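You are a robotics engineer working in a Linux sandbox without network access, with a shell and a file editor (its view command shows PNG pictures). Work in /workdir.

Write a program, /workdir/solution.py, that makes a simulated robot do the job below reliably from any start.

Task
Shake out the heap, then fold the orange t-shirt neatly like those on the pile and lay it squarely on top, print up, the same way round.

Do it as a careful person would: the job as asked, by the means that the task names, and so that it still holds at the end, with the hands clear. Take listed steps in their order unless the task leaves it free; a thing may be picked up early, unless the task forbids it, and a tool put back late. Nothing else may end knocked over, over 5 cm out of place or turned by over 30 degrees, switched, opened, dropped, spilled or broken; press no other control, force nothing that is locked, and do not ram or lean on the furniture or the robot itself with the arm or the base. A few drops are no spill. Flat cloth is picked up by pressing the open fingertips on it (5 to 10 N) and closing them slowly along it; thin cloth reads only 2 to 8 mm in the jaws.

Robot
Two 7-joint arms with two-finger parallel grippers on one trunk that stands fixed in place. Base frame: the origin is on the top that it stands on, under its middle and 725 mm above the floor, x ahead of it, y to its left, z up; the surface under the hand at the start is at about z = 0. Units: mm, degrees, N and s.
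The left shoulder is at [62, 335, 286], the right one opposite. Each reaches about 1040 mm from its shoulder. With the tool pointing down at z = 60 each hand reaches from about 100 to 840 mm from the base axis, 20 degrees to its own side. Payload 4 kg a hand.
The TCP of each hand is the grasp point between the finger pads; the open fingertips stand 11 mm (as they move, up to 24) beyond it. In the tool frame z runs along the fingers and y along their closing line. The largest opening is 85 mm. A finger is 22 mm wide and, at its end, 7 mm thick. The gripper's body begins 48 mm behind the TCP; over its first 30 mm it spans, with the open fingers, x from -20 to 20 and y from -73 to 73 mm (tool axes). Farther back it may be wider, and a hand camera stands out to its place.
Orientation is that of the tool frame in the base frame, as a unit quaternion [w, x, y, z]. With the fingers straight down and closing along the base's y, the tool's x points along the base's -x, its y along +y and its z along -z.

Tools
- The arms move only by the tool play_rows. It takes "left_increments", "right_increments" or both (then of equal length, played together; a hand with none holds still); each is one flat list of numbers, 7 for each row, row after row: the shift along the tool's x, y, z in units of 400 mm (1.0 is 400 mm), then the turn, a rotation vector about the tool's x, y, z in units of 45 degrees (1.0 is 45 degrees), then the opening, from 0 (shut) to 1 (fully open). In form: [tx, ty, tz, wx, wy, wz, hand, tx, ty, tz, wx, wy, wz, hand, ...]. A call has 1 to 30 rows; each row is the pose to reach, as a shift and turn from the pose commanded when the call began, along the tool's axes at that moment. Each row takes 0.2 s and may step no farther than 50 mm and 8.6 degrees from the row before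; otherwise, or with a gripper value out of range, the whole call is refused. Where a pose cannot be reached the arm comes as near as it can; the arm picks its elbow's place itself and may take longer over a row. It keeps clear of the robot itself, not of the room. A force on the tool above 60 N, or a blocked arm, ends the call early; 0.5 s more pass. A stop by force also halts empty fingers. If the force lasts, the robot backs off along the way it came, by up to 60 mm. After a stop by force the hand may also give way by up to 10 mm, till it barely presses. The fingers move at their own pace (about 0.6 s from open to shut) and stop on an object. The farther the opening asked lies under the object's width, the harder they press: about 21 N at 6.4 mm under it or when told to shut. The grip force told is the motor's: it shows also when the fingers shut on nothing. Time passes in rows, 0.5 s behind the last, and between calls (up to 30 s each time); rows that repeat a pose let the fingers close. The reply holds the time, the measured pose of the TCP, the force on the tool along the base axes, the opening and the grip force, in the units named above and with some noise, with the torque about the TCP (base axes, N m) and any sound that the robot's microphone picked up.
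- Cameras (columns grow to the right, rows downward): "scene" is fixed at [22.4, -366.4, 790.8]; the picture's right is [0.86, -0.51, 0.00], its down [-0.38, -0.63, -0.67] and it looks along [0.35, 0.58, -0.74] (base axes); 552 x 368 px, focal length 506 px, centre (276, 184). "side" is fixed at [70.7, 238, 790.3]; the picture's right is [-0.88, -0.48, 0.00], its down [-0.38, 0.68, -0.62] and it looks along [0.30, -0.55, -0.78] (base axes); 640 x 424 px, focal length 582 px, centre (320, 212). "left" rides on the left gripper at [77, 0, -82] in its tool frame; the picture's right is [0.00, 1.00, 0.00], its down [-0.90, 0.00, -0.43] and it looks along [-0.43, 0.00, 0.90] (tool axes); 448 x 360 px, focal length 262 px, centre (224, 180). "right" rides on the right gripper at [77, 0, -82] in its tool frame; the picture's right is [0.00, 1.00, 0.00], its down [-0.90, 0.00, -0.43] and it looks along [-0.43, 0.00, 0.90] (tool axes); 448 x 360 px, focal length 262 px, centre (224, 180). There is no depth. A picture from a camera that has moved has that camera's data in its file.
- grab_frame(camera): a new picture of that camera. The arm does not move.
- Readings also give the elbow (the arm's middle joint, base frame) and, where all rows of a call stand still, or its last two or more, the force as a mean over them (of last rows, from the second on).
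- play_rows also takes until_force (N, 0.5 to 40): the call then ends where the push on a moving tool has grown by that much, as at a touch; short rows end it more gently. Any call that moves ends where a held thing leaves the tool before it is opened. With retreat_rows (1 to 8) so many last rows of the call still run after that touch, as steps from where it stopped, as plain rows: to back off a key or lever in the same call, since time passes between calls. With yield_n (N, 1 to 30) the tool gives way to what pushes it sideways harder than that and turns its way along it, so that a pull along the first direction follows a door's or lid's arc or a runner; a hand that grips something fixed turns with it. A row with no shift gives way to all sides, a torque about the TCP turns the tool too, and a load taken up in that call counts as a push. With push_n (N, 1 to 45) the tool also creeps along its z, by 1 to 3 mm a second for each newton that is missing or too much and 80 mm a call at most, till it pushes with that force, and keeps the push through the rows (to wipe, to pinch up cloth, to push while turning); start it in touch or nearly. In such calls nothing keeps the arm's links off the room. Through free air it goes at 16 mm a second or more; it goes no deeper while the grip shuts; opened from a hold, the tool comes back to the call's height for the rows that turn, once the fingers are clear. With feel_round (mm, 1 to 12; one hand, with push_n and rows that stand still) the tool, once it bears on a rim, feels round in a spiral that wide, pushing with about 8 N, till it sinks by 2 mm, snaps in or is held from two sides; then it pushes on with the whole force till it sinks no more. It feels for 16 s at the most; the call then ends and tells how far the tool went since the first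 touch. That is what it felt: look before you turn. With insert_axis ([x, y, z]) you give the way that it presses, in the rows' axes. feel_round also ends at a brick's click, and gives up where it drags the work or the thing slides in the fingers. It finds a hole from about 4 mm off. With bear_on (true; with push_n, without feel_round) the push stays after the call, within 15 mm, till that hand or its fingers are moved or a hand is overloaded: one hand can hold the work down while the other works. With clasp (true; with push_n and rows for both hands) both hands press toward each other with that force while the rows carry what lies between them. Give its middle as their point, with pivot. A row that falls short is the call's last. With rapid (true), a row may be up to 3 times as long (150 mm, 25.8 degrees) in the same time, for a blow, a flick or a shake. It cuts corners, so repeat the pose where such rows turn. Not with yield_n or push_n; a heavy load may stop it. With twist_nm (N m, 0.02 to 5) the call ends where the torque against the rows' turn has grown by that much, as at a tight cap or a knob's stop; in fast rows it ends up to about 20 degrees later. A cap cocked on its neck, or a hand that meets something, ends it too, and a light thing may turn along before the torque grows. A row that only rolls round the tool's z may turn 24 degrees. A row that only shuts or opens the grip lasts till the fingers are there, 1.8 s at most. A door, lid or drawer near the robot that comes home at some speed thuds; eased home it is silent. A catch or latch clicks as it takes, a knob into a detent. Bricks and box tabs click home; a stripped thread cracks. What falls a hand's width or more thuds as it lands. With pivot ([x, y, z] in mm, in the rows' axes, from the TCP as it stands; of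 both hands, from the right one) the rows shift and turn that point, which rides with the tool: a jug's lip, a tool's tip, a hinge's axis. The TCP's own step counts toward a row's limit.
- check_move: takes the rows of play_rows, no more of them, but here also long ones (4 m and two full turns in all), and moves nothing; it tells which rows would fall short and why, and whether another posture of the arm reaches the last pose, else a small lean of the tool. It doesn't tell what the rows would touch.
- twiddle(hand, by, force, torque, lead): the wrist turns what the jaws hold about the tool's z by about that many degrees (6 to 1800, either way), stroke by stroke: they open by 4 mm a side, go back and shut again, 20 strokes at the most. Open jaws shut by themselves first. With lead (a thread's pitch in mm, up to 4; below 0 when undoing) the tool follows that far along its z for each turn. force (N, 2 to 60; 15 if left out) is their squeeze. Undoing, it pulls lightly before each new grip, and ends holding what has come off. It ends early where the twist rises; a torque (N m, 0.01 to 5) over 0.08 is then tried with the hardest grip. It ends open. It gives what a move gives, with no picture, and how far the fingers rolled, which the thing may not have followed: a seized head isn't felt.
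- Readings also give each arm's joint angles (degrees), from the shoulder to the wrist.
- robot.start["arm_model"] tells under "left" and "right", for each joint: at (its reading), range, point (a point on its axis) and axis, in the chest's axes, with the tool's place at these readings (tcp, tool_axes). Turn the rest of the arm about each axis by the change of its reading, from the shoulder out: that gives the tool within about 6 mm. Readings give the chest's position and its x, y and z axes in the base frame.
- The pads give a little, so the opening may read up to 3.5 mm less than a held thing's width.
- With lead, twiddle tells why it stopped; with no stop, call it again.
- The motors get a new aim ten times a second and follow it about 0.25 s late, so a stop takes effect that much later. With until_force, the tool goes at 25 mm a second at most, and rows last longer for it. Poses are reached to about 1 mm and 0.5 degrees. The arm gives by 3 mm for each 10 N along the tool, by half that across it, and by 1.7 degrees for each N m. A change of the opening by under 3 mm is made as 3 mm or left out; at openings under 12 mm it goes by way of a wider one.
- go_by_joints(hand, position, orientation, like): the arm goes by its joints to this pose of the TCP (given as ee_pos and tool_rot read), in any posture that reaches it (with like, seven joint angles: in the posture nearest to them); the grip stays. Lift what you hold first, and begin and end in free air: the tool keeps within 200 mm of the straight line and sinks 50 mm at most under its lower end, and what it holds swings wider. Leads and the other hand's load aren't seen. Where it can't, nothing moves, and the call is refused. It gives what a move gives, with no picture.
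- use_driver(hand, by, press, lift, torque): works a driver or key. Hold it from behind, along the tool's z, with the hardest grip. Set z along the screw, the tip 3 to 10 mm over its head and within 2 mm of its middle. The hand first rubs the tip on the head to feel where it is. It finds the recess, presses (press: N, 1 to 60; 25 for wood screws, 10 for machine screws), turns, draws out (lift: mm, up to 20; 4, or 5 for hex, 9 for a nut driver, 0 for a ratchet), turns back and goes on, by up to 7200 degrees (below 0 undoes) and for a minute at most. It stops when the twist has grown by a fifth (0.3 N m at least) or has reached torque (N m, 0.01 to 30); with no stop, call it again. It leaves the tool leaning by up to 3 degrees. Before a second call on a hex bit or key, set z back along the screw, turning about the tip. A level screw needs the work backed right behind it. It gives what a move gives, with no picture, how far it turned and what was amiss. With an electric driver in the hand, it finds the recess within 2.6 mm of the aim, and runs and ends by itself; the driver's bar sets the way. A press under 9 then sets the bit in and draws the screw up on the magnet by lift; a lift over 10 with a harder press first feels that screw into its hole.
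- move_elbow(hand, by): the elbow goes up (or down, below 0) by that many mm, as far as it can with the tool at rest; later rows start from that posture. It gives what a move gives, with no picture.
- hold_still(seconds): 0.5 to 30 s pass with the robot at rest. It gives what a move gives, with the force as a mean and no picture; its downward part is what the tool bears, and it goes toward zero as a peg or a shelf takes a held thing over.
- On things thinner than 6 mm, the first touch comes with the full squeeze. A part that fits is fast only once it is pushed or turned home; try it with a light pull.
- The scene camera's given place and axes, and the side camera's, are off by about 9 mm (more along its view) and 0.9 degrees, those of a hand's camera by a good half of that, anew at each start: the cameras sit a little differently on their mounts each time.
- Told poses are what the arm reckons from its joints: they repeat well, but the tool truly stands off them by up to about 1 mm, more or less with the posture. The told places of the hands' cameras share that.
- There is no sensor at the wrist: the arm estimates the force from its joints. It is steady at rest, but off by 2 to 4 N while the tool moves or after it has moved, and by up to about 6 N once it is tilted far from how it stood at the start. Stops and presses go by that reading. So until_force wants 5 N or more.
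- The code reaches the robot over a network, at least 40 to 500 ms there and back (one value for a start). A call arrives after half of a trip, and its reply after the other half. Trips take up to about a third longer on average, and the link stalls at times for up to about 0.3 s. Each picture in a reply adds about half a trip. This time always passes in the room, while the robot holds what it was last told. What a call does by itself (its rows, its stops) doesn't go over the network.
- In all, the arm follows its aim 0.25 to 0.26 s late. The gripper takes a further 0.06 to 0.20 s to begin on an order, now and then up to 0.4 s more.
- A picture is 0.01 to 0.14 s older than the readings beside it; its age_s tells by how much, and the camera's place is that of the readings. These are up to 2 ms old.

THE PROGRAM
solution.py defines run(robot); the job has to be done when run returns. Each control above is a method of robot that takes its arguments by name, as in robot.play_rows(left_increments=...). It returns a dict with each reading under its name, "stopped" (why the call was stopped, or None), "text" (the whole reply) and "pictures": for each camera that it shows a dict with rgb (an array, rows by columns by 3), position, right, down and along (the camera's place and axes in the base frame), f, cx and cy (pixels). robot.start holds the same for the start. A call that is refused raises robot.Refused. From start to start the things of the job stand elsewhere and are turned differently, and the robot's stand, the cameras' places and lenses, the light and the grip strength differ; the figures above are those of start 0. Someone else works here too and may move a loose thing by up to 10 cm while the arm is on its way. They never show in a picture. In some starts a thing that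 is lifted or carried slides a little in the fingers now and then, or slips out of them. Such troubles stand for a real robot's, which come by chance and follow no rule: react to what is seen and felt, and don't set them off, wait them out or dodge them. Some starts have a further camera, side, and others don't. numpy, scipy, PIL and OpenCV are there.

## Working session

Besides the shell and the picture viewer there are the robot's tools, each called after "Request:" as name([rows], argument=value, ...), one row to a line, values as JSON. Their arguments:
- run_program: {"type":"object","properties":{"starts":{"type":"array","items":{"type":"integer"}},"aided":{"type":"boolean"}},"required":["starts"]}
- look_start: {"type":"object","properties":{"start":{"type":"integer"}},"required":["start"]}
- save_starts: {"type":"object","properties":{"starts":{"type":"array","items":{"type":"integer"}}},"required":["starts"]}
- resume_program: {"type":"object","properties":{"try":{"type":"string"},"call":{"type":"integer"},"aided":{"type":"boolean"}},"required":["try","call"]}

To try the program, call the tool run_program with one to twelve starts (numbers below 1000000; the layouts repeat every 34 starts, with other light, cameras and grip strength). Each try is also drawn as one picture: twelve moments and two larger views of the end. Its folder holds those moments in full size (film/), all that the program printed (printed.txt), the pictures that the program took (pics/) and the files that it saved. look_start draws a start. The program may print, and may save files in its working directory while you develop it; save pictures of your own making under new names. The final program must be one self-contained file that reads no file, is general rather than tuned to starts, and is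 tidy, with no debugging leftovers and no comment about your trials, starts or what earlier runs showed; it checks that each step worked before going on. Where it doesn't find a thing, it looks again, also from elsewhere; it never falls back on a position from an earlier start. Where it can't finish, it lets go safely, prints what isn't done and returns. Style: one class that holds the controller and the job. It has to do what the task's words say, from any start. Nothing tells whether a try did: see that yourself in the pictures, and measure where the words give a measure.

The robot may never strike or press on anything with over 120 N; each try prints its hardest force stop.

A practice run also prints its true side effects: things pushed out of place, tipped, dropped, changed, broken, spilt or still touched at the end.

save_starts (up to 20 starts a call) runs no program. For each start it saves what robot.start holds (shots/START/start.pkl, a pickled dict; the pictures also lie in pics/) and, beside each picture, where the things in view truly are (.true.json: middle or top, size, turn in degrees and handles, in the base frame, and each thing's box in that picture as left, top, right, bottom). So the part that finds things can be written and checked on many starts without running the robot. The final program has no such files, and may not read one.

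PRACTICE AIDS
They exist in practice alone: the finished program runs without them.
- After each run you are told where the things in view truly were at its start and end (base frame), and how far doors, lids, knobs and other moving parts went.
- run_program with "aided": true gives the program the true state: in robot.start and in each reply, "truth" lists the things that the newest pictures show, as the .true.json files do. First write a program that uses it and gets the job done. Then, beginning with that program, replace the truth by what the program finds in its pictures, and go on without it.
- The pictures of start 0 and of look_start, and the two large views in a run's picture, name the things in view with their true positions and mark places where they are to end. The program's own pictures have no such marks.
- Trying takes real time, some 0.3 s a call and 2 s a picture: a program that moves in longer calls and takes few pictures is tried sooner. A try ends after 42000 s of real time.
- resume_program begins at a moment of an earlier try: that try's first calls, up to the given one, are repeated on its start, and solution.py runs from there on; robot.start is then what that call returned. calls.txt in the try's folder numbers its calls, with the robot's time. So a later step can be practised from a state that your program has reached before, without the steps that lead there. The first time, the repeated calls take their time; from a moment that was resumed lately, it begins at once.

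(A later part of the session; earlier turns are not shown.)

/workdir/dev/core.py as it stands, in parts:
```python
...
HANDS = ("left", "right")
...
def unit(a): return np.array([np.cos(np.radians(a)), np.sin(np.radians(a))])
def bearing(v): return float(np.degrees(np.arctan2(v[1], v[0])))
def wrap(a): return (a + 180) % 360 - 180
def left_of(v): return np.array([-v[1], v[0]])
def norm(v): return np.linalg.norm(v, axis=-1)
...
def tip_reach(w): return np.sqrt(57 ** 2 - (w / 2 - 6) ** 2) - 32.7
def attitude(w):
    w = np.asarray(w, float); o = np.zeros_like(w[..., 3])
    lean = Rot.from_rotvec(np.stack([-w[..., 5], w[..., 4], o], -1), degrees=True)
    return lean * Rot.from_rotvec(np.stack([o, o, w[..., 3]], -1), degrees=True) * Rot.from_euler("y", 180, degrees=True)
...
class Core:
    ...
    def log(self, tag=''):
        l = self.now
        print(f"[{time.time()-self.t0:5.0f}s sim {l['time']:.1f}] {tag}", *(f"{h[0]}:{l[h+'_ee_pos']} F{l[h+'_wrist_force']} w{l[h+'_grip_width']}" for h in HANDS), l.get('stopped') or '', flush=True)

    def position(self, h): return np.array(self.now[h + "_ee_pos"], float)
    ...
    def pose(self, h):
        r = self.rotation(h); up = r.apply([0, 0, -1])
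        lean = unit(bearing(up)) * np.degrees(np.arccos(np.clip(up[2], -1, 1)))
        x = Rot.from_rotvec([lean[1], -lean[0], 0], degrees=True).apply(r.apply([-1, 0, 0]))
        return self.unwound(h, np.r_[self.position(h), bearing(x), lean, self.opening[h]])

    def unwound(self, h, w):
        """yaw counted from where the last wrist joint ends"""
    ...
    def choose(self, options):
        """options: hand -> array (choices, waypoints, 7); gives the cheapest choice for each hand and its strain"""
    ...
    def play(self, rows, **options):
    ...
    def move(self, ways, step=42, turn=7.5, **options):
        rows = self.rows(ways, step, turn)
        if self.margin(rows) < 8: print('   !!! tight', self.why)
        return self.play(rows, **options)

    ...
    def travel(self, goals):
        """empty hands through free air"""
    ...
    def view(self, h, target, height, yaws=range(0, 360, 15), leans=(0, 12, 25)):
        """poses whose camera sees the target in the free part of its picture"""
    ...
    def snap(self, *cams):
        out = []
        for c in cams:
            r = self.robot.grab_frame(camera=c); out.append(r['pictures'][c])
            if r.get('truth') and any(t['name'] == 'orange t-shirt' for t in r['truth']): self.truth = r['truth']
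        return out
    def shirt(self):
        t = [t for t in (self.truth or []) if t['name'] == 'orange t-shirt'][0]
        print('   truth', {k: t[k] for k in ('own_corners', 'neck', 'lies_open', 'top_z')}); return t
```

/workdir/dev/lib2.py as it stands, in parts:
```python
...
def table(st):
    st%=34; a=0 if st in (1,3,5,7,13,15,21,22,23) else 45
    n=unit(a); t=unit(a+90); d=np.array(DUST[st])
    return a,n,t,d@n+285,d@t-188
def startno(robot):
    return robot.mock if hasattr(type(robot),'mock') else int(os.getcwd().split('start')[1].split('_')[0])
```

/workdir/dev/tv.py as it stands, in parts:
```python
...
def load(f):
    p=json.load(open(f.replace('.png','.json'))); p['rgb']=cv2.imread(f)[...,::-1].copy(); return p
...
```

```bash
cd /workdir; cat > solution.py <<'E'
import sys, os
sys.path.insert(0,'/workdir/dev')
from core import *
from lib2 import table, startno
#        stage2 inset endlean half carry
V={4:('a',25,35,'hem','collar'),38:('a',35,0,'hem','fold'),72:('b',25,35,'hem','collar'),106:('b',35,35,'hem','fold'),
   6:('b',25,0,'collar','collar'),40:('b',25,35,'collar','fold'),74:('a1',35,35,'collar','collar'),108:('b',35,0,'hem','collar'),
   17:('a',25,35,'collar','fold'),51:('b',18,35,'hem1','collar'),85:('b',18,35,'hem','fold'),119:('b',35,35,'collar','collar')}
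def cand(path,closing,pitches=range(-40,41,10),vary=(-20,-10,0,10,20),rolls=(0,)):
    path=np.array(path,float); x=left_of(closing); f=np.linspace(0,1,len(path))
    g=np.array([(fl,p,dp,r) for fl in (0,180) for p in pitches for dp in vary for r in rolls],float)
    w=np.zeros((len(g),len(path),7)); w[...,:3]=path[:,:3]; w[...,3]=bearing(x)+g[:,:1]; w[...,6]=path[:,4]
    w[...,4:6]=(g[:,1:2]+g[:,2:3]*f)[...,None]*x+(path[:,3]+g[:,3:4]*f)[...,None]*closing
    return w
def run(robot):
    st=startno(robot); a,n,t,wd,re=table(st); b=Core(robot); b.toward,b.wall,b.end=n,wd,re
    stage2,M,endlean,half,carry=V[st]; print(V[st]); mock=hasattr(type(robot),'mock')
    pile=max([x for x in robot.start['truth'] if x['name'].startswith('folded')],key=lambda x:x['centre'][2])
    def pinch(ws,slide,push=7):
        up={h:w+np.r_[0,0,110,0,0,0,0] for h,w in ws.items()}
        b.travel(up)
        low={h:np.r_[w[:2],w[2]-20,w[3:]] for h,w in ws.items()}
        low={h:np.r_[w[:3]-attitude(w).apply([0,0,tip_reach(w[6])])+[0,0,3+7*np.sin(np.radians(norm(w[4:6])))],w[3:]] for h,w in low.items()}
        b.move({h:[w+np.r_[0,0,30,0,0,0,0],w+np.r_[0,0,12,0,0,0,0],w] for h,w in low.items()}); b.log('low')
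        rows={}
        for h in ws:
            w=b.pose(h); g=w[6]
            rows[h]=np.array([w,w,w]+[np.r_[w[:2]+slide[h]*f,w[2:6],g*(1-f) if g*(1-f)>12 else 0] for f in (.2,.4,.6,.8,1,1,1)])
        b.play(rows,push_n=push); b.log('shut')
        for h in ws: b.sunk[h]=3
    def release(hs):
        P={h:b.pose(h) for h in hs}
        b.move({h:[np.r_[w[:6],26],np.r_[w[:3]-attitude(w).apply([0,0,35]),w[3:6],26],np.r_[w[:3]-attitude(w).apply([0,0,35])+[0,0,90],w[3:6],40]] for h,w in P.items()}); b.log('let go')
    def look(c,z=0,height=500):
        op={h:b.view(h,np.r_[c+[0,k*150],z],height) for h,k in (('left',1),('right',-1))}
        for h in op:
            y=b.pose(h)[3]; d=np.array([abs(b.unwound(h,w[0])[3]-y) for w in op[h]]); op[h]=op[h][d<max(50,d.min()+20)]
        g,cost=b.choose(op)
        b.travel({h:w[0] for h,w in g.items()}); b.snap('left','right','scene'); b.log('looked'); return b.shirt()
    def air(points,yaws,g=0):
        out={h:[] for h in points}
        for k in range(len(next(iter(points.values())))):
            op={}
            for h in points:
                p=np.array(points[h][k]); u=unit(bearing(p[:2]-b.shoulder[h][:2]))
                op[h]=np.array([[np.r_[p,yaws[h],-u*l+left_of(u)*s,g]] for l in range(-40,76,5) for s in (-20,0,20)])
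            w,c=b.choose(op)
            if c>5: print('   air cost',c)
            for h in points: out[h].append(w[h][0])
        return out
    def fold(spots,f,lift,zs,zend,m,opening=None,el=None):
        el=endlean if el is None else el
        opening=opening or m+10; op=[]
        for p,q in spots:
            R=norm(q-p)/2; path=[(*(p-f*(opening/2+3)),zs+20,0,opening)]
            for u in np.linspace(0,1,9)[1:]:
                s=(1-np.cos(np.pi*u))/2*.5+u*.5
                path.append((*(p+(q-p)*s),24+zs+(zend-zs)*u+lift*R*np.sin(np.pi*u)**.8*(u<1),el*np.clip(2*u-.8,0,1),0))
            path[-1]=(*(q+f*24*np.sin(np.radians(el))),zend+24*np.cos(np.radians(el))+3,el,0)
            op.append(cand(path,f))
        ch=[b.choose(dict(zip(hs,op))) for hs in (HANDS,HANDS[::-1])]
        w,c=min(ch,key=lambda x:x[1]); print('   fold cost',c,{h:np.round(x[[0,-1]]).tolist() for h,x in w.items()})
        if len(w)==1: park(HANDS['left' in w])
        pinch({h:x[0] for h,x in w.items()},{h:f*opening/2 for h in w})
        b.move({h:x[1:5] for h,x in w.items()},step=32); b.log('half way'); b.snap('scene')
        b.move({h:x[5:] for h,x in w.items()},step=32); b.log('folded'); release(w)
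    def park(h):
        b.travel({h:np.r_[(330,190) if h=='left' else (330,-450),330,b.pose(h)[3],0,0,85.]})
    # ---- cuffs
    sh=b.shirt(); c=np.array(sh['centre'][:2]); ax=unit(bearing(np.array(sh['own_corners'][2][:2])-c)); ay=left_of(ax)
    G={'right':c+ax*117+ay*7,'left':c-ax*102-ay*13}
    w,cost=b.choose({h:cand([(*G[h],24,0,42)],ay,vary=(0,)) for h in HANDS}); print('cuffs',cost,w)
    pinch({h:x[0] for h,x in w.items()},{h:np.zeros(2) for h in HANDS})
    e=e0=unit(225); s=s0=-left_of(e); O=O0=np.array([385,-90.])-220*e; sg={'left':1,'right':-1}
    F=lambda x,y:O+s*x+e*y
    yaws={h:b.pose(h)[3]+wrap(bearing(-s)-bearing(ax)) for h in HANDS}
    def both(L): return air({h:[np.r_[F(sg[h]*x,y),z] for x,y,z in L] for h in HANDS},yaws)
    up=both([(215,150,440)])
    b.move({h:[b.pose(h)+np.r_[0,0,120,0,0,0,0],up[h][0]] for h in HANDS}); b.log('up')
    b.move({h:[up[h][0]+np.r_[s*sg[h]*60,0,0,0,0,0]] for h in HANDS},step=10,until_force=5); b.log('taut')
    half_span=norm(b.position('left')-b.position('right'))/2-10; print('half span',half_span)
    if mock: half_span=230
    P={h:np.r_[F(sg[h]*(half_span-8),150),b.pose(h)[2:]] for h in HANDS}
    b.play({h:np.array([P[h]+np.r_[e*d,z,0,0,0,0] for d,z in [(0,0),(45,30),(45,30),(-45,-10),(-45,-10),(45,30),(45,30),(-45,-10),(-45,-10),(0,0)]]) for h in HANDS},rapid=True); b.log('shaken')
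    b.move(both([(half_span,-10,400),(half_span,10,340),(half_span,170,185),(half_span,335,32)]),step=36); b.log('laid'); release(HANDS)
    def frame(sh):
        if mock: return O,e,s,{1:F(235,322),-1:F(-235,322)},F(0,220)
        oc=np.array(sh['own_corners'])[:,:2]; o=oc[:2].mean(0); ss=unit(bearing(oc[0]-oc[1])); ss*=np.sign(ss@s)
        ee=left_of(ss); ee*=np.sign(ee@e)
        return o,ee,ss,{int(np.sign((p-o)@ss)):p for p in oc[2:]},np.array(sh['neck'][:2])
    O,e,s,cuffs,neck=frame(look(F(0,200)))
    yn=(neck-O)@e; xn=(neck-O)@s; print('neck at',xn,yn)
    if stage2=='a':
        fold([(F(xn+k*105,yn+52),F(k*105,392)) for k in (1,-1)],e,.8,7,4,0,opening=28,el=20)
    elif stage2=='a1':
        fold([(F(xn+62,yn+18),F(62,415))],e,.8,7,4,0,opening=28,el=20)
    else:
        op={h:cand([(*F(sg[h]*140,8),24,0,36)],e,vary=(0,)) for h in HANDS}; w,cost=b.choose(op)
        pinch({h:x[0] for h,x in w.items()},{h:e*18 for h in HANDS})
        yaws={h:b.pose(h)[3] for h in HANDS}; O,e,s=O0,e0,s0
        b.move(both([(140,120,200),(140,300,490)])); b.log('hem up'); b.snap('scene')
        b.move(both([(140,440,480),(140,425,430),(140,230,230),(140,20,30)]),step=36); b.log('hem laid'); release(HANDS)
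    O,e,s,cuffs,neck=frame(look(F(0,220)))
    for side in (-1,1):
        tip=cuffs.get(side,F(side*235,322)); hem=F(side*(159-M),22); sl=tip+s*side*(12-M)
        fold([(hem,F(side*(182-159+M),22)),(sl,F(side*(182-247+M),322))],-s*side,.7,4,8 if side<0 else 12,M)
        sh=look(F(0,220))
    if not mock: O=np.array(sh['own_corners'])[:2,:2].mean(0); e=unit(bearing(np.array(sh['neck'][:2])-O)); s=left_of(e)*np.sign(left_of(e)@s)
    if half[:3]=='hem':
        fold([(F(k*70,M),F(k*70,415-M)) for k in ((1,-1) if half=='hem' else (0,))],e,.7,8,22,M); C=F(0,325); collar=e; flip=True
    else:
        fold([(F(k*72,425-M),F(k*72,M-5)) for k in (1,-1)],-e,.7,10,22,M); C=F(0,95); collar=-e; flip=False
    look(C,20,400)
    d=collar if carry=='collar' else -collar; depth=45 if carry=='collar' else 40; edge=100 if carry=='collar' else 115
    inner=C+d*(edge-depth); opening=depth+18
    psi=pile['yaw']+90; pc=np.array(pile['centre'][:2]); pd=unit(psi) if carry=='collar' else -unit(psi); L=115+edge-depth
    turn=wrap(bearing(pd)-bearing(-d if flip else d))
    far=pc-pd*115
    op=cand([(*(inner+d*(opening/2+3)),32,0,opening),(*(inner-d*L*.4),24+L*.75,0,0),(*(inner-d*L*.8),24+L+70,0,0)],d,(-10,0,10),(0,)); full=[]
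    for o in op:
        y=o[0][3]+turn
        for el in (endlean,0,-20):
          for p in (-20,0,20):
            full.append(list(o)+[np.r_[xy,z,y,pd*r+left_of(pd)*p,0] for xy,z,r in ((far-pd*15,48+24+L+50,0),(far,48+24+L-5,0),(far+pd*L*.5,48+26+L*.5,el*.5),(far+pd*(L+24*np.sin(np.radians(el))),48+14+24*np.cos(np.radians(el)),el))])
    park('left')
    w,cost=b.choose({'right':np.array(full)}); w=w['right']; print('carry',cost,np.round(w).tolist())
    pinch({'right':w[0]},{'right':-d*opening/2},push=8)
    b.move({'right':w[1:3]},step=32); b.log('lifted'); b.snap('scene'); b.shirt()
    b.move({'right':w[3:]},step=32); b.log('on pile'); release(['right'])
    g,cost=b.choose({'right':b.view('right',np.r_[pc,60],380)}); b.travel({'right':g['right'][0]}); b.snap('right','scene'); b.shirt()
    b.log('end')
E
for s in 4 38 72 106 6 40; do python3 dev/mock.py $s 2>&1; done | grep -v -e truth -e '^\[' | cut -c1-230 > /tmp/a.txt & for s in 74 108 17 51 85 119; do python3 dev/mock.py $s 2>&1; done | grep -v -e truth -e '^\[' | cut -c1-230 >/tmp/b.txt; wait; cat /tmp/a.txt /tmp/b.txt | grep -v -e elbow -e 'half span' -e 'neck at' -e '^  *0\. ' -e ^cuffs | cut -c1-130
```

```text
=== start 4
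('a', 25, 35, 'hem', 'collar')
   travel one by one  left joint6 30 room 62 right joint1 -6 room 182 apart 12
   !!! travel right {'right': np.float64(-19.50630498479717)}
   !!! tight  left joint4 61 room 77 right joint1 -8 room 77 apart 52
   !!! tight  left joint6 19 room 117 right joint1 -10 room 117 apart 52
   !!! tight  left joint6 18 room 204 right joint1 -10 room 211 apart 267
   !!! tight  left joint4 20 room 31 right joint1 -15 room 73 apart 213
   travel one by one  left joint6 19 room 117 right joint1 7 room 234 apart 128
   fold cost 0.0 {'left': [[286.0, -41.0, 27.0, 135.0, 0.0, -0.0, 28.0], [183.0, -143.0, 30.0, 135.0, -21.0, -7.0, 0.0]], 'right':
   travel one by one  left joint6 27 room 185 right joint1 -3 room 185 apart 42
   swing right
   fold cost 0.0 {'left': [[634.0, -59.0, 24.0, 45.0, -7.0, -7.0, 35.0], [549.0, 26.0, 31.0, 45.0, -46.0, 4.0, 0.0]], 'right': [[4
   !!! tight  left joint4 27 room 34 right joint4 13 room 44 apart -46
   !!! tight  left joint4 23 room 34 right joint4 18 room 44 apart -60
   travel one by one  left joint6 19 room 123 right joint6 22 room 177 apart 7
   fold cost 0.0 {'left': [[416.0, 159.0, 24.0, 45.0, -7.0, -7.0, 35.0], [501.0, 74.0, 35.0, 45.0, 18.0, -32.0, 0.0]], 'right': [[
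   fold cost 12.027732059953706 {'left': [[488.0, 112.0, 28.0, 135.0, -7.0, 7.0, 35.0], [206.0, -170.0, 45.0, 135.0, -46.0, -4.0, 
   !!! tight  left joint4 29 room -44 right joint4 6 room 48 apart 61
   !!! tight  left joint1 46 room -43 right joint4 6 room 48 apart 79
   travel one by one  left joint6 33 room -33 right joint4 12 room 129 apart 81
   !!! travel left {'left': np.float64(-31.47514807297639)}
   swing left
carry 53.794388917781276 [[247.0, -228.0, 32.0, 135.0, 7.0, -7.0, 63.0], [320.0, -155.0, 152.0, 135.0, 7.0, -7.0, 0.0], [368.0, -1
   !!! tight  right joint4 0 room 81 apart 299
=== start 38
('a', 35, 0, 'hem', 'fold')
   travel one by one  left joint6 30 room 62 right joint1 -6 room 182 apart 12
   !!! travel right {'right': np.float64(-19.50630498479717)}
   !!! tight  left joint4 61 room 77 right joint1 -8 room 77 apart 52
   !!! tight  left joint6 19 room 117 right joint1 -10 room 117 apart 52
   !!! tight  left joint6 18 room 204 right joint1 -10 room 211 apart 267
   !!! tight  left joint4 20 room 31 right joint1 -15 room 73 apart 213
   travel one by one  left joint6 19 room 117 right joint1 7 room 234 apart 128
   fold cost 0.0 {'left': [[286.0, -41.0, 27.0, 135.0, 0.0, -0.0, 28.0], [183.0, -143.0, 30.0, 135.0, -21.0, -7.0, 0.0]], 'right':
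   travel one by one  left joint6 27 room 185 right joint1 -3 room 185 apart 42
   swing right
   fold cost 0.0 {'left': [[631.0, -56.0, 24.0, -135.0, -0.0, 0.0, 45.0], [566.0, 9.0, 35.0, -135.0, -0.0, 0.0, 0.0]], 'right': [[
   fold cost 0.0 {'left': [[419.0, 156.0, 24.0, 45.0, -7.0, -7.0, 45.0], [484.0, 91.0, 39.0, 45.0, -7.0, -7.0, 0.0]], 'right': [[1
   fold cost 0.0 {'left': [[484.0, 108.0, 28.0, 135.0, 0.0, -0.0, 45.0], [222.0, -154.0, 49.0, 135.0, 0.0, -0.0, 0.0]], 'right': [
carry 0.0 [[386.0, -89.0, 32.0, 135.0, 0.0, 0.0, 58.0], [310.0, -165.0, 166.0, 135.0, 0.0, 0.0, 0.0], [256.0, -219.0, 284.0, 135.0
=== start 72
('b', 25, 35, 'hem', 'collar')
   travel one by one  left joint6 30 room 62 right joint1 -6 room 182 apart 12
   !!! travel right {'right': np.float64(-19.50630498479717)}
   !!! tight  left joint4 61 room 77 right joint1 -8 room 77 apart 52
   !!! tight  left joint6 19 room 117 right joint1 -10 room 117 apart 52
   !!! tight  left joint6 18 room 204 right joint1 -10 room 211 apart 267
   !!! tight  left joint4 20 room 31 right joint1 -15 room 73 apart 213
   travel one by one  left joint6 19 room 117 right joint1 7 room 234 apart 128
   travel one by one  left joint6 22 room 4 right joint1 -19 room 65 apart 71
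   !!! travel left {'left': np.float64(3.694834274359419), 'right': np.float64(-58.41510638131501)}
   swing left
   !!! travel right {'right': np.float64(-29.670686059414116)}
   swing right
   !!! tight  left joint6 49 room 7 right joint6 48 room 65 apart 63
   fold cost 0.0 {'left': [[634.0, -59.0, 24.0, 45.0, -7.0, -7.0, 35.0], [549.0, 26.0, 31.0, 45.0, -46.0, 4.0, 0.0]], 'right': [[4
   !!! tight  left joint4 26 room 34 right joint4 13 room 44 apart -50
   !!! tight  left joint4 23 room 34 right joint4 18 room 44 apart -59
   fold cost 0.0 {'left': [[416.0, 159.0, 24.0, 45.0, -7.0, -7.0, 35.0], [501.0, 74.0, 35.0, 45.0, 18.0, -32.0, 0.0]], 'right': [[
   fold cost 12.027732059953706 {'left': [[488.0, 112.0, 28.0, 135.0, -7.0, 7.0, 35.0], [206.0, -170.0, 45.0, 135.0, -46.0, -4.0, 
   !!! tight  left joint4 30 room -50 right joint4 7 room 48 apart 61
   !!! tight  left joint1 47 room -43 right joint4 7 room 48 apart 79
   travel one by one  left joint6 34 room -23 right joint4 12 room 129 apart 85
   !!! travel left {'left': np.float64(-22.827763673914056)}
carry 53.794388917781276 [[247.0, -228.0, 32.0, 135.0, 7.0, -7.0, 63.0], [320.0, -155.0, 152.0, 135.0, 7.0, -7.0, 0.0], [368.0, -1
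   !!! tight  right joint4 0 room 81 apart 299
=== start 106
('b', 35, 35, 'hem', 'fold')
   travel one by one  left joint6 30 room 62 right joint1 -6 room 182 apart 12
   !!! travel right {'right': np.float64(-19.50630498479717)}
   !!! tight  left joint4 61 room 77 right joint1 -8 room 77 apart 52
   !!! tight  left joint6 19 room 117 right joint1 -10 room 117 apart 52
   !!! tight  left joint6 18 room 204 right joint1 -10 room 211 apart 267
   !!! tight  left joint4 20 room 31 right joint1 -15 room 73 apart 213
   travel one by one  left joint6 19 room 117 right joint1 7 room 234 apart 128
   travel one by one  left joint6 22 room 4 right joint1 -19 room 65 apart 71
   !!! travel left {'left': np.float64(3.694834274359419), 'right': np.float64(-58.41510638131501)}
   swing left
   !!! travel right {'right': np.float64(-29.670686059414116)}
   swing right
   !!! tight  left joint6 49 room 7 right joint6 48 room 65 apart 63
   fold cost 0.0 {'left': [[631.0, -56.0, 24.0, 45.0, -7.0, -7.0, 45.0], [556.0, 19.0, 31.0, 45.0, -46.0, 4.0, 0.0]], 'right': [[4
   !!! tight  left joint4 28 room 34 right joint4 13 room 44 apart -51
   !!! tight  left joint4 25 room 34 right joint4 17 room 44 apart -56
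   fold cost 0.0 {'left': [[419.0, 156.0, 24.0, 45.0, -7.0, -7.0, 45.0], [494.0, 81.0, 35.0, 45.0, 18.0, -32.0, 0.0]], 'right': [[
   fold cost 3.3566100899115625 {'left': [[484.0, 108.0, 28.0, 135.0, -7.0, 7.0, 45.0], [213.0, -163.0, 45.0, 135.0, -46.0, -4.0, 
   !!! tight  left joint4 29 room -43 right joint4 7 room 48 apart 61
   !!! tight  left joint1 45 room -47 right joint4 7 room 48 apart 79
   travel one by one  left joint6 33 room -33 right joint4 12 room 135 apart 89
   !!! travel left {'left': np.float64(-32.927299403244916)}
carry 0.0 [[386.0, -89.0, 32.0, 135.0, 0.0, 0.0, 58.0], [310.0, -165.0, 166.0, 135.0, 0.0, 0.0, 0.0], [256.0, -219.0, 284.0, 135.0
=== start 6
('b', 25, 0, 'collar', 'collar')
   travel one by one  left joint6 26 room 139 right joint1 -1 room 182 apart 48
   !!! travel right {'right': np.float64(-2.834413521681313)}
   !!! tight  left joint6 60 room 77 right joint1 -3 room 77 apart 52
   !!! tight  left joint6 19 room 117 right joint1 -9 room 117 apart 52
   !!! tight  left joint6 18 room 181 right joint1 -9 room 211 apart 267
   !!! tight  left joint4 19 room 31 right joint1 -15 room 73 apart 215
   travel one by one  left joint6 18 room 117 right joint1 10 room 234 apart 128
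   travel one by one  left joint6 21 room 4 right joint1 -19 room 65 apart 71
   !!! travel left {'left': np.float64(3.6945135840579653), 'right': np.float64(-56.01233250280825)}
   swing left
   !!! travel right {'right': np.float64(-28.20547421358293)}
   swing right
   !!! tight  left joint6 49 room 7 right joint6 48 room 65 apart 63
   fold cost 0.0 {'left': [[634.0, -59.0, 24.0, -135.0, -0.0, 0.0, 35.0], [559.0, 16.0, 35.0, -135.0, -0.0, 0.0, 0.0]], 'right': [
   fold cost 0.0 {'left': [[416.0, 159.0, 24.0, 45.0, -7.0, -7.0, 35.0], [491.0, 84.0, 39.0, 45.0, -7.0, -7.0, 0.0]], 'right': [[1
   fold cost 0.0 {'left': [[192.0, -181.0, 30.0, 135.0, 0.0, 0.0, 35.0], [476.0, 102.0, 49.0, 135.0, 0.0, 0.0, 0.0]], 'right': [[2
carry 0.0 [[537.0, 62.0, 32.0, 135.0, 0.0, 0.0, 63.0], [464.0, -11.0, 152.0, 135.0, 0.0, 0.0, 0.0], [416.0, -59.0, 264.0, 135.0, 0
=== start 40
('b', 25, 35, 'collar', 'fold')
   travel one by one  left joint6 26 room 139 right joint1 -1 room 182 apart 48
   !!! travel right {'right': np.float64(-2.834413521681313)}
   !!! tight  left joint6 60 room 77 right joint1 -3 room 77 apart 52
   !!! tight  left joint6 19 room 117 right joint1 -9 room 117 apart 52
   !!! tight  left joint6 18 room 181 right joint1 -9 room 211 apart 267
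   !!! tight  left joint4 19 room 31 right joint1 -15 room 73 apart 215
   travel one by one  left joint6 18 room 117 right joint1 10 room 234 apart 128
   travel one by one  left joint6 21 room 4 right joint1 -19 room 65 apart 71
   !!! travel left {'left': np.float64(3.6945135840579653), 'right': np.float64(-56.01233250280825)}
   swing left
   !!! travel right {'right': np.float64(-28.20547421358293)}
   swing right
   !!! tight  left joint6 49 room 7 right joint6 48 room 65 apart 63
   fold cost 0.0 {'left': [[634.0, -59.0, 24.0, 45.0, -7.0, -7.0, 35.0], [549.0, 26.0, 31.0, 45.0, -46.0, 4.0, 0.0]], 'right': [[4
   !!! tight  left joint4 26 room 34 right joint4 13 room 44 apart -50
   !!! tight  left joint4 23 room 34 right joint4 18 room 44 apart -59
   fold cost 0.0 {'left': [[416.0, 159.0, 24.0, 45.0, -7.0, -7.0, 35.0], [501.0, 74.0, 35.0, 45.0, 18.0, -32.0, 0.0]], 'right': [[
   fold cost 552.8903799936068 {'left': [[192.0, -181.0, 30.0, 315.0, -21.0, 21.0, 35.0], [485.0, 112.0, 45.0, 315.0, -11.0, 60.0,
   travel one by one  left joint6 26 room 85 right joint4 1 room 112 apart 39
   swing right
   !!! tight  left joint4 28 room 52 right joint4 -7 room 59 apart 9
   !!! tight  left joint7 -113 room -13 right joint4 -4 room 79 apart -12
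   !!! tight  left joint7 -109 room -189 right joint6 -0 room -43 apart 2
   !!! tight  left joint7 -85 room -189 right joint6 -3 room -42 apart -8
   travel one by one  left joint7 -141 room -90 right joint6 5 room -0 apart 15
   !!! travel right {'left': np.float64(-202.47933829499095), 'right': np.float64(4.769214743717953)}
   !!! travel left {'left': np.float64(-202.47933829499095)}
   swing left
carry 0.0 [[398.0, -77.0, 32.0, 135.0, 0.0, -0.0, 58.0], [474.0, -1.0, 166.0, 135.0, 0.0, -0.0, 0.0], [528.0, 53.0, 284.0, 135.0, 
=== start 74
('a1', 35, 35, 'collar', 'collar')
   travel one by one  left joint6 26 room 139 right joint1 -1 room 182 apart 48
   !!! travel right {'right': np.float64(-2.834413521681313)}
   !!! tight  left joint6 60 room 77 right joint1 -3 room 77 apart 52
   !!! tight  left joint6 19 room 117 right joint1 -9 room 117 apart 52
   !!! tight  left joint6 18 room 181 right joint1 -9 room 211 apart 267
   !!! tight  left joint4 19 room 31 right joint1 -15 room 73 apart 215
   travel one by one  left joint6 18 room 117 right joint1 10 room 234 apart 128
   fold cost 0.0 {'left': [[340.0, -47.0, 27.0, 135.0, 0.0, -0.0, 28.0], [197.0, -190.0, 30.0, 135.0, -0.0, -28.0, 0.0]]}
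   travel one by one  right joint3 1 room 207 apart 163
   swing right
   fold cost 0.0 {'left': [[631.0, -56.0, 24.0, 45.0, -7.0, -7.0, 45.0], [556.0, 19.0, 31.0, 45.0, -46.0, 4.0, 0.0]], 'right': [[4
   !!! tight  left joint4 28 room 34 right joint4 13 room 44 apart -62
   !!! tight  left joint4 25 room 34 right joint4 17 room 44 apart -70
   fold cost 0.0 {'left': [[419.0, 156.0, 24.0, 45.0, -7.0, -7.0, 45.0], [494.0, 81.0, 35.0, 45.0, 18.0, -32.0, 0.0]], 'right': [[
   fold cost 502.9245612030828 {'left': [[196.0, -177.0, 30.0, 315.0, -21.0, 21.0, 45.0], [478.0, 105.0, 45.0, 315.0, -11.0, 60.0,
   travel one by one  left joint6 26 room 85 right joint4 1 room 116 apart 39
   swing right
   !!! tight  left joint4 26 room 28 right joint4 -6 room 63 apart 9
   !!! tight  left joint4 8 room 33 right joint7 -67 room 99 apart -12
   !!! tight  left joint4 7 room -199 right joint7 -102 room -45 apart 4
   !!! tight  left joint4 25 room -199 right joint7 -65 room 74 apart 82
   travel one by one  left joint7 24 room -150 right joint7 -92 room 136 apart 98
   swing right
   !!! travel left {'left': np.float64(-150.4672588309934)}
carry 0.0 [[537.0, 62.0, 32.0, 135.0, 0.0, 0.0, 63.0], [464.0, -11.0, 152.0, 135.0, 0.0, 0.0, 0.0], [416.0, -59.0, 264.0, 135.0, 0
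=== start 108
('b', 35, 0, 'hem', 'collar')
   travel one by one  left joint6 26 room 139 right joint1 -1 room 182 apart 48
   !!! travel right {'right': np.float64(-2.834413521681313)}
   !!! tight  left joint6 60 room 77 right joint1 -3 room 77 apart 52
   !!! tight  left joint6 19 room 117 right joint1 -9 room 117 apart 52
   !!! tight  left joint6 18 room 181 right joint1 -9 room 211 apart 267
   !!! tight  left joint4 19 room 31 right joint1 -15 room 73 apart 215
   travel one by one  left joint6 18 room 117 right joint1 10 room 234 apart 128
   travel one by one  left joint6 21 room 4 right joint1 -19 room 65 apart 71
   !!! travel left {'left': np.float64(3.6945135840579653), 'right': np.float64(-56.01233250280825)}
   swing left
   !!! travel right {'right': np.float64(-28.20547421358293)}
   swing right
   !!! tight  left joint6 49 room 7 right joint6 48 room 65 apart 63
   fold cost 0.0 {'left': [[631.0, -56.0, 24.0, -135.0, -0.0, 0.0, 45.0], [566.0, 9.0, 35.0, -135.0, -0.0, 0.0, 0.0]], 'right': [[
   fold cost 0.0 {'left': [[419.0, 156.0, 24.0, 45.0, -7.0, -7.0, 45.0], [484.0, 91.0, 39.0, 45.0, -7.0, -7.0, 0.0]], 'right': [[1
   fold cost 0.0 {'left': [[484.0, 108.0, 28.0, 135.0, 0.0, -0.0, 45.0], [222.0, -154.0, 49.0, 135.0, 0.0, -0.0, 0.0]], 'right': [
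carry 53.88661811041955 [[247.0, -228.0, 32.0, 135.0, 7.0, -7.0, 63.0], [320.0, -155.0, 152.0, 135.0, 7.0, -7.0, 0.0], [368.0, -10
   !!! tight  right joint4 -0 room 81 apart 299
=== start 17
('a', 25, 35, 'collar', 'fold')
   travel one by one  left joint6 29 room 58 right joint1 -14 room 87 apart 3
   !!! travel right {'right': np.float64(-43.06841887431369)}
   !!! tight  left joint6 60 room 77 right joint1 -14 room 77 apart 52
   !!! tight  left joint6 19 room 117 right joint1 -14 room 87 apart 48
   !!! tight  left joint6 18 room 206 right joint1 -10 room 211 apart 267
   !!! tight  left joint4 20 room 31 right joint1 -16 room 73 apart 212
   travel one by one  left joint6 19 room 117 right joint1 6 room 234 apart 128
   fold cost 0.0 {'left': [[286.0, -41.0, 27.0, 135.0, 0.0, -0.0, 28.0], [183.0, -143.0, 30.0, 135.0, -21.0, -7.0, 0.0]], 'right':
   travel one by one  left joint6 27 room 185 right joint1 -4 room 185 apart 42
   swing right
   fold cost 0.0 {'left': [[634.0, -59.0, 24.0, 45.0, -7.0, -7.0, 35.0], [549.0, 26.0, 31.0, 45.0, -46.0, 4.0, 0.0]], 'right': [[4
   !!! tight  left joint4 27 room 34 right joint4 13 room 44 apart -48
   !!! tight  left joint4 23 room 34 right joint4 18 room 44 apart -62
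   travel one by one  left joint6 19 room 123 right joint6 22 room 177 apart 7
   fold cost 0.0 {'left': [[416.0, 159.0, 24.0, 45.0, -7.0, -7.0, 35.0], [501.0, 74.0, 35.0, 45.0, 18.0, -32.0, 0.0]], 'right': [[
   fold cost 553.0159996148656 {'left': [[192.0, -181.0, 30.0, 315.0, -21.0, 21.0, 35.0], [485.0, 112.0, 45.0, 315.0, -11.0, 60.0,
   travel one by one  left joint6 26 room 85 right joint4 1 room 112 apart 39
   swing right
   !!! tight  left joint4 27 room 52 right joint4 -7 room 59 apart 9
   !!! tight  left joint7 -113 room -12 right joint4 -4 room 79 apart -12
   !!! tight  left joint7 -109 room -189 right joint4 -25 room -38 apart 19
   !!! tight  left joint7 -85 room -189 right joint4 -37 room -45 apart 32
   travel one by one  left joint7 -141 room -90 right joint6 6 room 15 apart 35
   !!! travel left {'left': np.float64(-202.62345688990627)}
   swing left
carry 0.0 [[398.0, -77.0, 32.0, 135.0, 0.0, -0.0, 58.0], [474.0, -1.0, 166.0, 135.0, 0.0, -0.0, 0.0], [528.0, 53.0, 284.0, 135.0, 
   travel one by one  right joint6 19 room 139 apart 127
=== start 51
('b', 18, 35, 'hem1', 'collar')
   travel one by one  left joint6 29 room 58 right joint1 -14 room 87 apart 3
   !!! travel right {'right': np.float64(-43.06841887431369)}
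   !!! tight  left joint6 60 room 77 right joint1 -14 room 77 apart 52
   !!! tight  left joint6 19 room 117 right joint1 -14 room 87 apart 48
   !!! tight  left joint6 18 room 206 right joint1 -10 room 211 apart 267
   !!! tight  left joint4 20 room 31 right joint1 -16 room 73 apart 212
   travel one by one  left joint6 19 room 117 right joint1 6 room 234 apart 128
   travel one by one  left joint6 22 room 4 right joint1 -20 room 65 apart 71
   !!! travel left {'left': np.float64(3.6948494930967897), 'right': np.float64(-59.93344445220538)}
   swing left
   !!! travel right {'right': np.float64(-30.33400346176935)}
   swing right
   !!! tight  left joint6 49 room 7 right joint6 48 room 65 apart 63
   fold cost 0.0 {'left': [[637.0, -62.0, 24.0, 45.0, -7.0, -7.0, 28.0], [544.0, 31.0, 31.0, 45.0, -46.0, 4.0, 0.0]], 'right': [[4
   !!! tight  left joint4 25 room 34 right joint4 14 room 44 apart -49
   !!! tight  left joint4 21 room 34 right joint4 19 room 44 apart -60
   fold cost 0.0 {'left': [[413.0, 162.0, 24.0, 45.0, -7.0, -7.0, 28.0], [506.0, 69.0, 35.0, 45.0, 18.0, -32.0, 0.0]], 'right': [[
   !!! tight  left joint6 2 room 47 right joint4 26 room 47 apart 109
   fold cost 18.373568458926513 {'right': [[540.0, 65.0, 28.0, 135.0, 14.0, -14.0, 28.0], [250.0, -225.0, 45.0, 135.0, 4.0, -53.0,
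   !!! tight  right joint4 2 room 29 apart 245
   !!! tight  right joint4 2 room 29 apart 400
carry 53.88054712623649 [[247.0, -228.0, 32.0, 135.0, 7.0, -7.0, 63.0], [320.0, -155.0, 152.0, 135.0, 7.0, -7.0, 0.0], [368.0, -10
   !!! tight  right joint4 0 room 81 apart 320
=== start 85
('b', 18, 35, 'hem', 'fold')
   travel one by one  left joint6 29 room 58 right joint1 -14 room 87 apart 3
   !!! travel right {'right': np.float64(-43.06841887431369)}
   !!! tight  left joint6 60 room 77 right joint1 -14 room 77 apart 52
   !!! tight  left joint6 19 room 117 right joint1 -14 room 87 apart 48
   !!! tight  left joint6 18 room 206 right joint1 -10 room 211 apart 267
   !!! tight  left joint4 20 room 31 right joint1 -16 room 73 apart 212
   travel one by one  left joint6 19 room 117 right joint1 6 room 234 apart 128
   travel one by one  left joint6 22 room 4 right joint1 -20 room 65 apart 71
   !!! travel left {'left': np.float64(3.6948494930967897), 'right': np.float64(-59.93344445220538)}
   swing left
   !!! travel right {'right': np.float64(-30.33400346176935)}
   swing right
   !!! tight  left joint6 49 room 7 right joint6 48 room 65 apart 63
   fold cost 0.0 {'left': [[637.0, -62.0, 24.0, 45.0, -7.0, -7.0, 28.0], [544.0, 31.0, 31.0, 45.0, -46.0, 4.0, 0.0]], 'right': [[4
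   !!! tight  left joint4 25 room 34 right joint4 14 room 44 apart -49
   !!! tight  left joint4 21 room 34 right joint4 19 room 44 apart -60
   fold cost 0.0 {'left': [[413.0, 162.0, 24.0, 45.0, -7.0, -7.0, 28.0], [506.0, 69.0, 35.0, 45.0, 18.0, -32.0, 0.0]], 'right': [[
   !!! tight  left joint6 2 room 47 right joint4 26 room 47 apart 109
   fold cost 21.5133618609091 {'left': [[490.0, 114.0, 28.0, -45.0, -28.0, 28.0, 28.0], [201.0, -175.0, 45.0, -45.0, -53.0, 4.0, 0
   travel one by one  left joint4 12 room 3 right joint6 23 room 58 apart 92
   !!! travel left {'left': np.float64(2.9376299777416826)}
   !!! tight  left joint4 7 room 5 right joint6 43 room 58 apart 125
   !!! tight  left joint7 -83 room -66 right joint4 44 room 83 apart 80
   !!! tight  left joint7 -70 room -38 right joint4 6 room 48 apart 124
   travel one by one  left joint7 -3 room -56 right joint4 12 room 125 apart 128
   !!! travel left {'left': np.float64(-53.529686731307464)}
   swing left
carry 0.0 [[386.0, -89.0, 32.0, 135.0, 0.0, 0.0, 58.0], [310.0, -165.0, 166.0, 135.0, 0.0, 0.0, 0.0], [256.0, -219.0, 284.0, 135.0
=== start 119
('b', 35, 35, 'collar', 'collar')
   travel one by one  left joint6 29 room 58 right joint1 -14 room 87 apart 3
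   !!! travel right {'right': np.float64(-43.06841887431369)}
   !!! tight  left joint6 60 room 77 right joint1 -14 room 77 apart 52
   !!! tight  left joint6 19 room 117 right joint1 -14 room 87 apart 48
   !!! tight  left joint6 18 room 206 right joint1 -10 room 211 apart 267
   !!! tight  left joint4 20 room 31 right joint1 -16 room 73 apart 212
   travel one by one  left joint6 19 room 117 right joint1 6 room 234 apart 128
   travel one by one  left joint6 22 room 4 right joint1 -20 room 65 apart 71
   !!! travel left {'left': np.float64(3.6948494930967897), 'right': np.float64(-59.93344445220538)}
   swing left
   !!! travel right {'right': np.float64(-30.33400346176935)}
   swing right
   !!! tight  left joint6 49 room 7 right joint6 48 room 65 apart 63
   fold cost 0.0 {'left': [[631.0, -56.0, 24.0, 45.0, -7.0, -7.0, 45.0], [556.0, 19.0, 31.0, 45.0, -46.0, 4.0, 0.0]], 'right': [[4
   !!! tight  left joint4 28 room 34 right joint4 13 room 44 apart -52
   !!! tight  left joint4 24 room 34 right joint4 17 room 44 apart -56
   fold cost 0.0 {'left': [[419.0, 156.0, 24.0, 45.0, -7.0, -7.0, 45.0], [494.0, 81.0, 35.0, 45.0, 18.0, -32.0, 0.0]], 'right': [[
   fold cost 503.05087205629627 {'left': [[196.0, -177.0, 30.0, 315.0, -21.0, 21.0, 45.0], [478.0, 105.0, 45.0, 315.0, -11.0, 60.0
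   travel one by one  left joint6 26 room 85 right joint4 2 room 116 apart 39
   swing right
   !!! tight  left joint4 27 room 51 right joint4 -6 room 63 apart 9
   !!! tight  left joint7 -112 room -26 right joint7 -67 room 99 apart -12
   !!! tight  left joint7 -109 room -191 right joint7 -102 room -45 apart 3
   !!! tight  left joint7 -83 room -191 right joint7 -110 room -40 apart -3
   travel one by one  left joint7 -141 room -87 right joint7 -161 room -10 apart 15
   !!! travel right {'left': np.float64(-194.72224833583073), 'right': np.float64(-36.4694431665074)}
   swing right
   !!! travel left {'left': np.float64(-194.72224833583073)}
   swing left
carry 0.0 [[537.0, 62.0, 32.0, 135.0, 0.0, 0.0, 63.0], [464.0, -11.0, 152.0, 135.0, 0.0, 0.0, 0.0], [416.0, -59.0, 264.0, 135.0, 0
```

```bash
cd /workdir; python3 - <<'E'
import pickle,numpy as np
for st in range(34):
    s=pickle.load(open(f'shots/{st}/start.pkl','rb'))
    if st in (0,4,13):
        for h in ('left','right'): print(h,s['arm_model'][h]['range'])
    print(st,*[(np.round(s[h+'_ee_pos']).astype(int).tolist(),np.round(s[h+'_joint angles']).astype(int).tolist()) for h in ('left','right')])
E
```

```text
left [[-175.0, 175.0], [-126.0, 126.0], [-175.0, 175.0], [2.0, 145.0], [-175.0, 175.0], [-117.0, 117.0], [-175.0, 175.0]]
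right [[-175.0, 175.0], [-126.0, 126.0], [-175.0, 175.0], [2.0, 145.0], [-175.0, 175.0], [-117.0, 117.0], [-175.0, 175.0]]
0 ([367, 83, 367], [24, 12, -18, 83, 4, 86, 138]) ([448, -308, 324], [-48, 33, -85, 89, 33, 88, 142])
1 ([456, -60, 372], [47, 36, 6, 44, -4, 100, 138]) ([415, -628, 267], [-32, 23, 12, 85, -5, 72, -135])
2 ([430, 162, 345], [-4, 17, -39, 84, 11, 83, 145]) ([402, -223, 360], [134, -30, 82, 92, 30, 92, 129])
3 ([460, -13, 372], [35, 31, -12, 53, 6, 96, 136]) ([377, -501, 372], [-1, 6, 32, 89, -3, 86, -147])
left [[-175.0, 175.0], [-126.0, 126.0], [-175.0, 175.0], [2.0, 145.0], [-175.0, 175.0], [-117.0, 117.0], [-175.0, 175.0]]
right [[-175.0, 175.0], [-126.0, 126.0], [-175.0, 175.0], [2.0, 145.0], [-175.0, 175.0], [-117.0, 117.0], [-175.0, 175.0]]
4 ([537, 84, 316], [14, 35, -28, 60, 15, 88, 142]) ([359, -287, 346], [113, -31, 68, 102, 29, 91, 132])
5 ([416, 195, 300], [-5, 13, -32, 95, 7, 74, 152]) ([491, -234, 295], [-26, 32, -65, 84, 29, 82, 141])
6 ([458, 49, 373], [32, 24, -5, 63, 2, 92, 143]) ([367, -277, 351], [116, -31, 70, 100, 29, 91, 132])
7 ([397, 233, 317], [-15, 9, -36, 97, 5, 76, 158]) ([440, -133, 278], [0, 22, -39, 89, 14, 73, 139])
8 ([457, 46, 362], [29, 25, -11, 65, 5, 91, 141]) ([452, -435, 344], [32, 20, 66, 86, -18, 86, -145])
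9 ([459, -29, 372], [42, 32, 0, 50, 0, 97, 138]) ([474, -437, 348], [29, 24, 68, 82, -22, 89, -143])
10 ([428, 167, 272], [-5, 19, -38, 95, 12, 70, 144]) ([489, -238, 266], [-21, 28, -50, 89, 22, 74, 148])
11 ([428, 169, 283], [-6, 18, -40, 93, 12, 72, 144]) ([406, -216, 356], [-34, 18, -69, 88, 17, 85, 144])
12 ([434, 150, 340], [0, 18, -35, 83, 10, 83, 145]) ([500, -373, 307], [35, 27, 64, 85, -24, 83, -150])
left [[-175.0, 175.0], [-126.0, 126.0], [-175.0, 175.0], [2.0, 145.0], [-175.0, 175.0], [-117.0, 117.0], [-175.0, 175.0]]
right [[-175.0, 175.0], [-126.0, 126.0], [-175.0, 175.0], [2.0, 145.0], [-175.0, 175.0], [-117.0, 117.0], [-175.0, 175.0]]
13 ([544, -5, 293], [28, 42, -15, 50, 10, 90, 140]) ([436, -450, 361], [28, 16, 61, 86, -14, 87, -146])
14 ([456, 61, 372], [30, 23, -7, 65, 3, 92, 144]) ([361, -284, 364], [114, -31, 68, 99, 28, 94, 133])
15 ([456, -55, 372], [47, 35, 8, 46, -5, 100, 139]) ([438, -594, 332], [-15, 22, 30, 77, -11, 84, -135])
16 ([423, 180, 271], [-4, 17, -35, 97, 10, 70, 147]) ([419, -188, 344], [-20, 18, -56, 87, 15, 83, 144])
17 ([537, 83, 324], [14, 35, -27, 59, 15, 90, 143]) ([372, -270, 324], [119, -31, 74, 103, 30, 86, 131])
18 ([449, 102, 293], [8, 24, -33, 83, 13, 77, 138]) ([501, -290, 281], [-38, 43, -82, 86, 42, 87, 136])
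19 ([442, 126, 315], [2, 22, -39, 83, 14, 80, 139]) ([382, -254, 364], [123, -30, 75, 95, 29, 93, 131])
20 ([442, 127, 278], [1, 23, -39, 88, 15, 74, 138]) ([470, -272, 339], [-37, 31, -75, 83, 30, 89, 143])
21 ([374, -43, 242], [48, 27, -3, 83, 1, 70, 129]) ([403, -523, 338], [-1, 12, 36, 89, -7, 81, -142])
22 ([459, -21, 372], [36, 32, -12, 51, 6, 97, 135]) ([408, -565, 303], [-16, 16, 25, 89, -7, 76, -138])
23 ([369, -73, 372], [54, 28, 4, 58, -2, 94, 129]) ([305, -344, 325], [-96, -27, -57, 110, -22, 86, -137])
24 ([362, 102, 343], [20, 10, -20, 89, 4, 81, 139]) ([496, -301, 274], [-36, 33, -65, 88, 30, 79, 148])
25 ([441, 130, 345], [12, 18, -22, 79, 7, 84, 146]) ([452, -303, 322], [-47, 34, -84, 89, 33, 88, 142])
26 ([450, 96, 314], [14, 22, -25, 80, 9, 80, 141]) ([408, -210, 343], [-29, 16, -62, 90, 14, 83, 146])
27 ([442, 127, 327], [2, 21, -38, 82, 13, 82, 140]) ([462, -286, 349], [-41, 32, -82, 83, 32, 92, 142])
28 ([450, 94, 304], [11, 24, -31, 81, 12, 79, 138]) ([457, -294, 291], [-44, 39, -87, 92, 39, 86, 135])
29 ([438, 141, 283], [2, 20, -34, 90, 12, 73, 142]) ([502, -207, 278], [-17, 31, -53, 83, 25, 78, 143])
30 ([442, 129, 288], [3, 22, -36, 87, 13, 75, 140]) ([512, -389, 333], [34, 32, 73, 79, -30, 91, -144])
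31 ([443, 122, 332], [6, 20, -33, 80, 11, 82, 142]) ([476, -265, 299], [-35, 32, -71, 88, 30, 82, 142])
32 ([427, 170, 280], [-2, 17, -34, 94, 10, 72, 146]) ([416, -198, 337], [-24, 18, -60, 89, 15, 82, 144])
33 ([440, 133, 314], [1, 21, -38, 84, 13, 79, 140]) ([394, -237, 368], [129, -30, 79, 92, 29, 94, 130])
```

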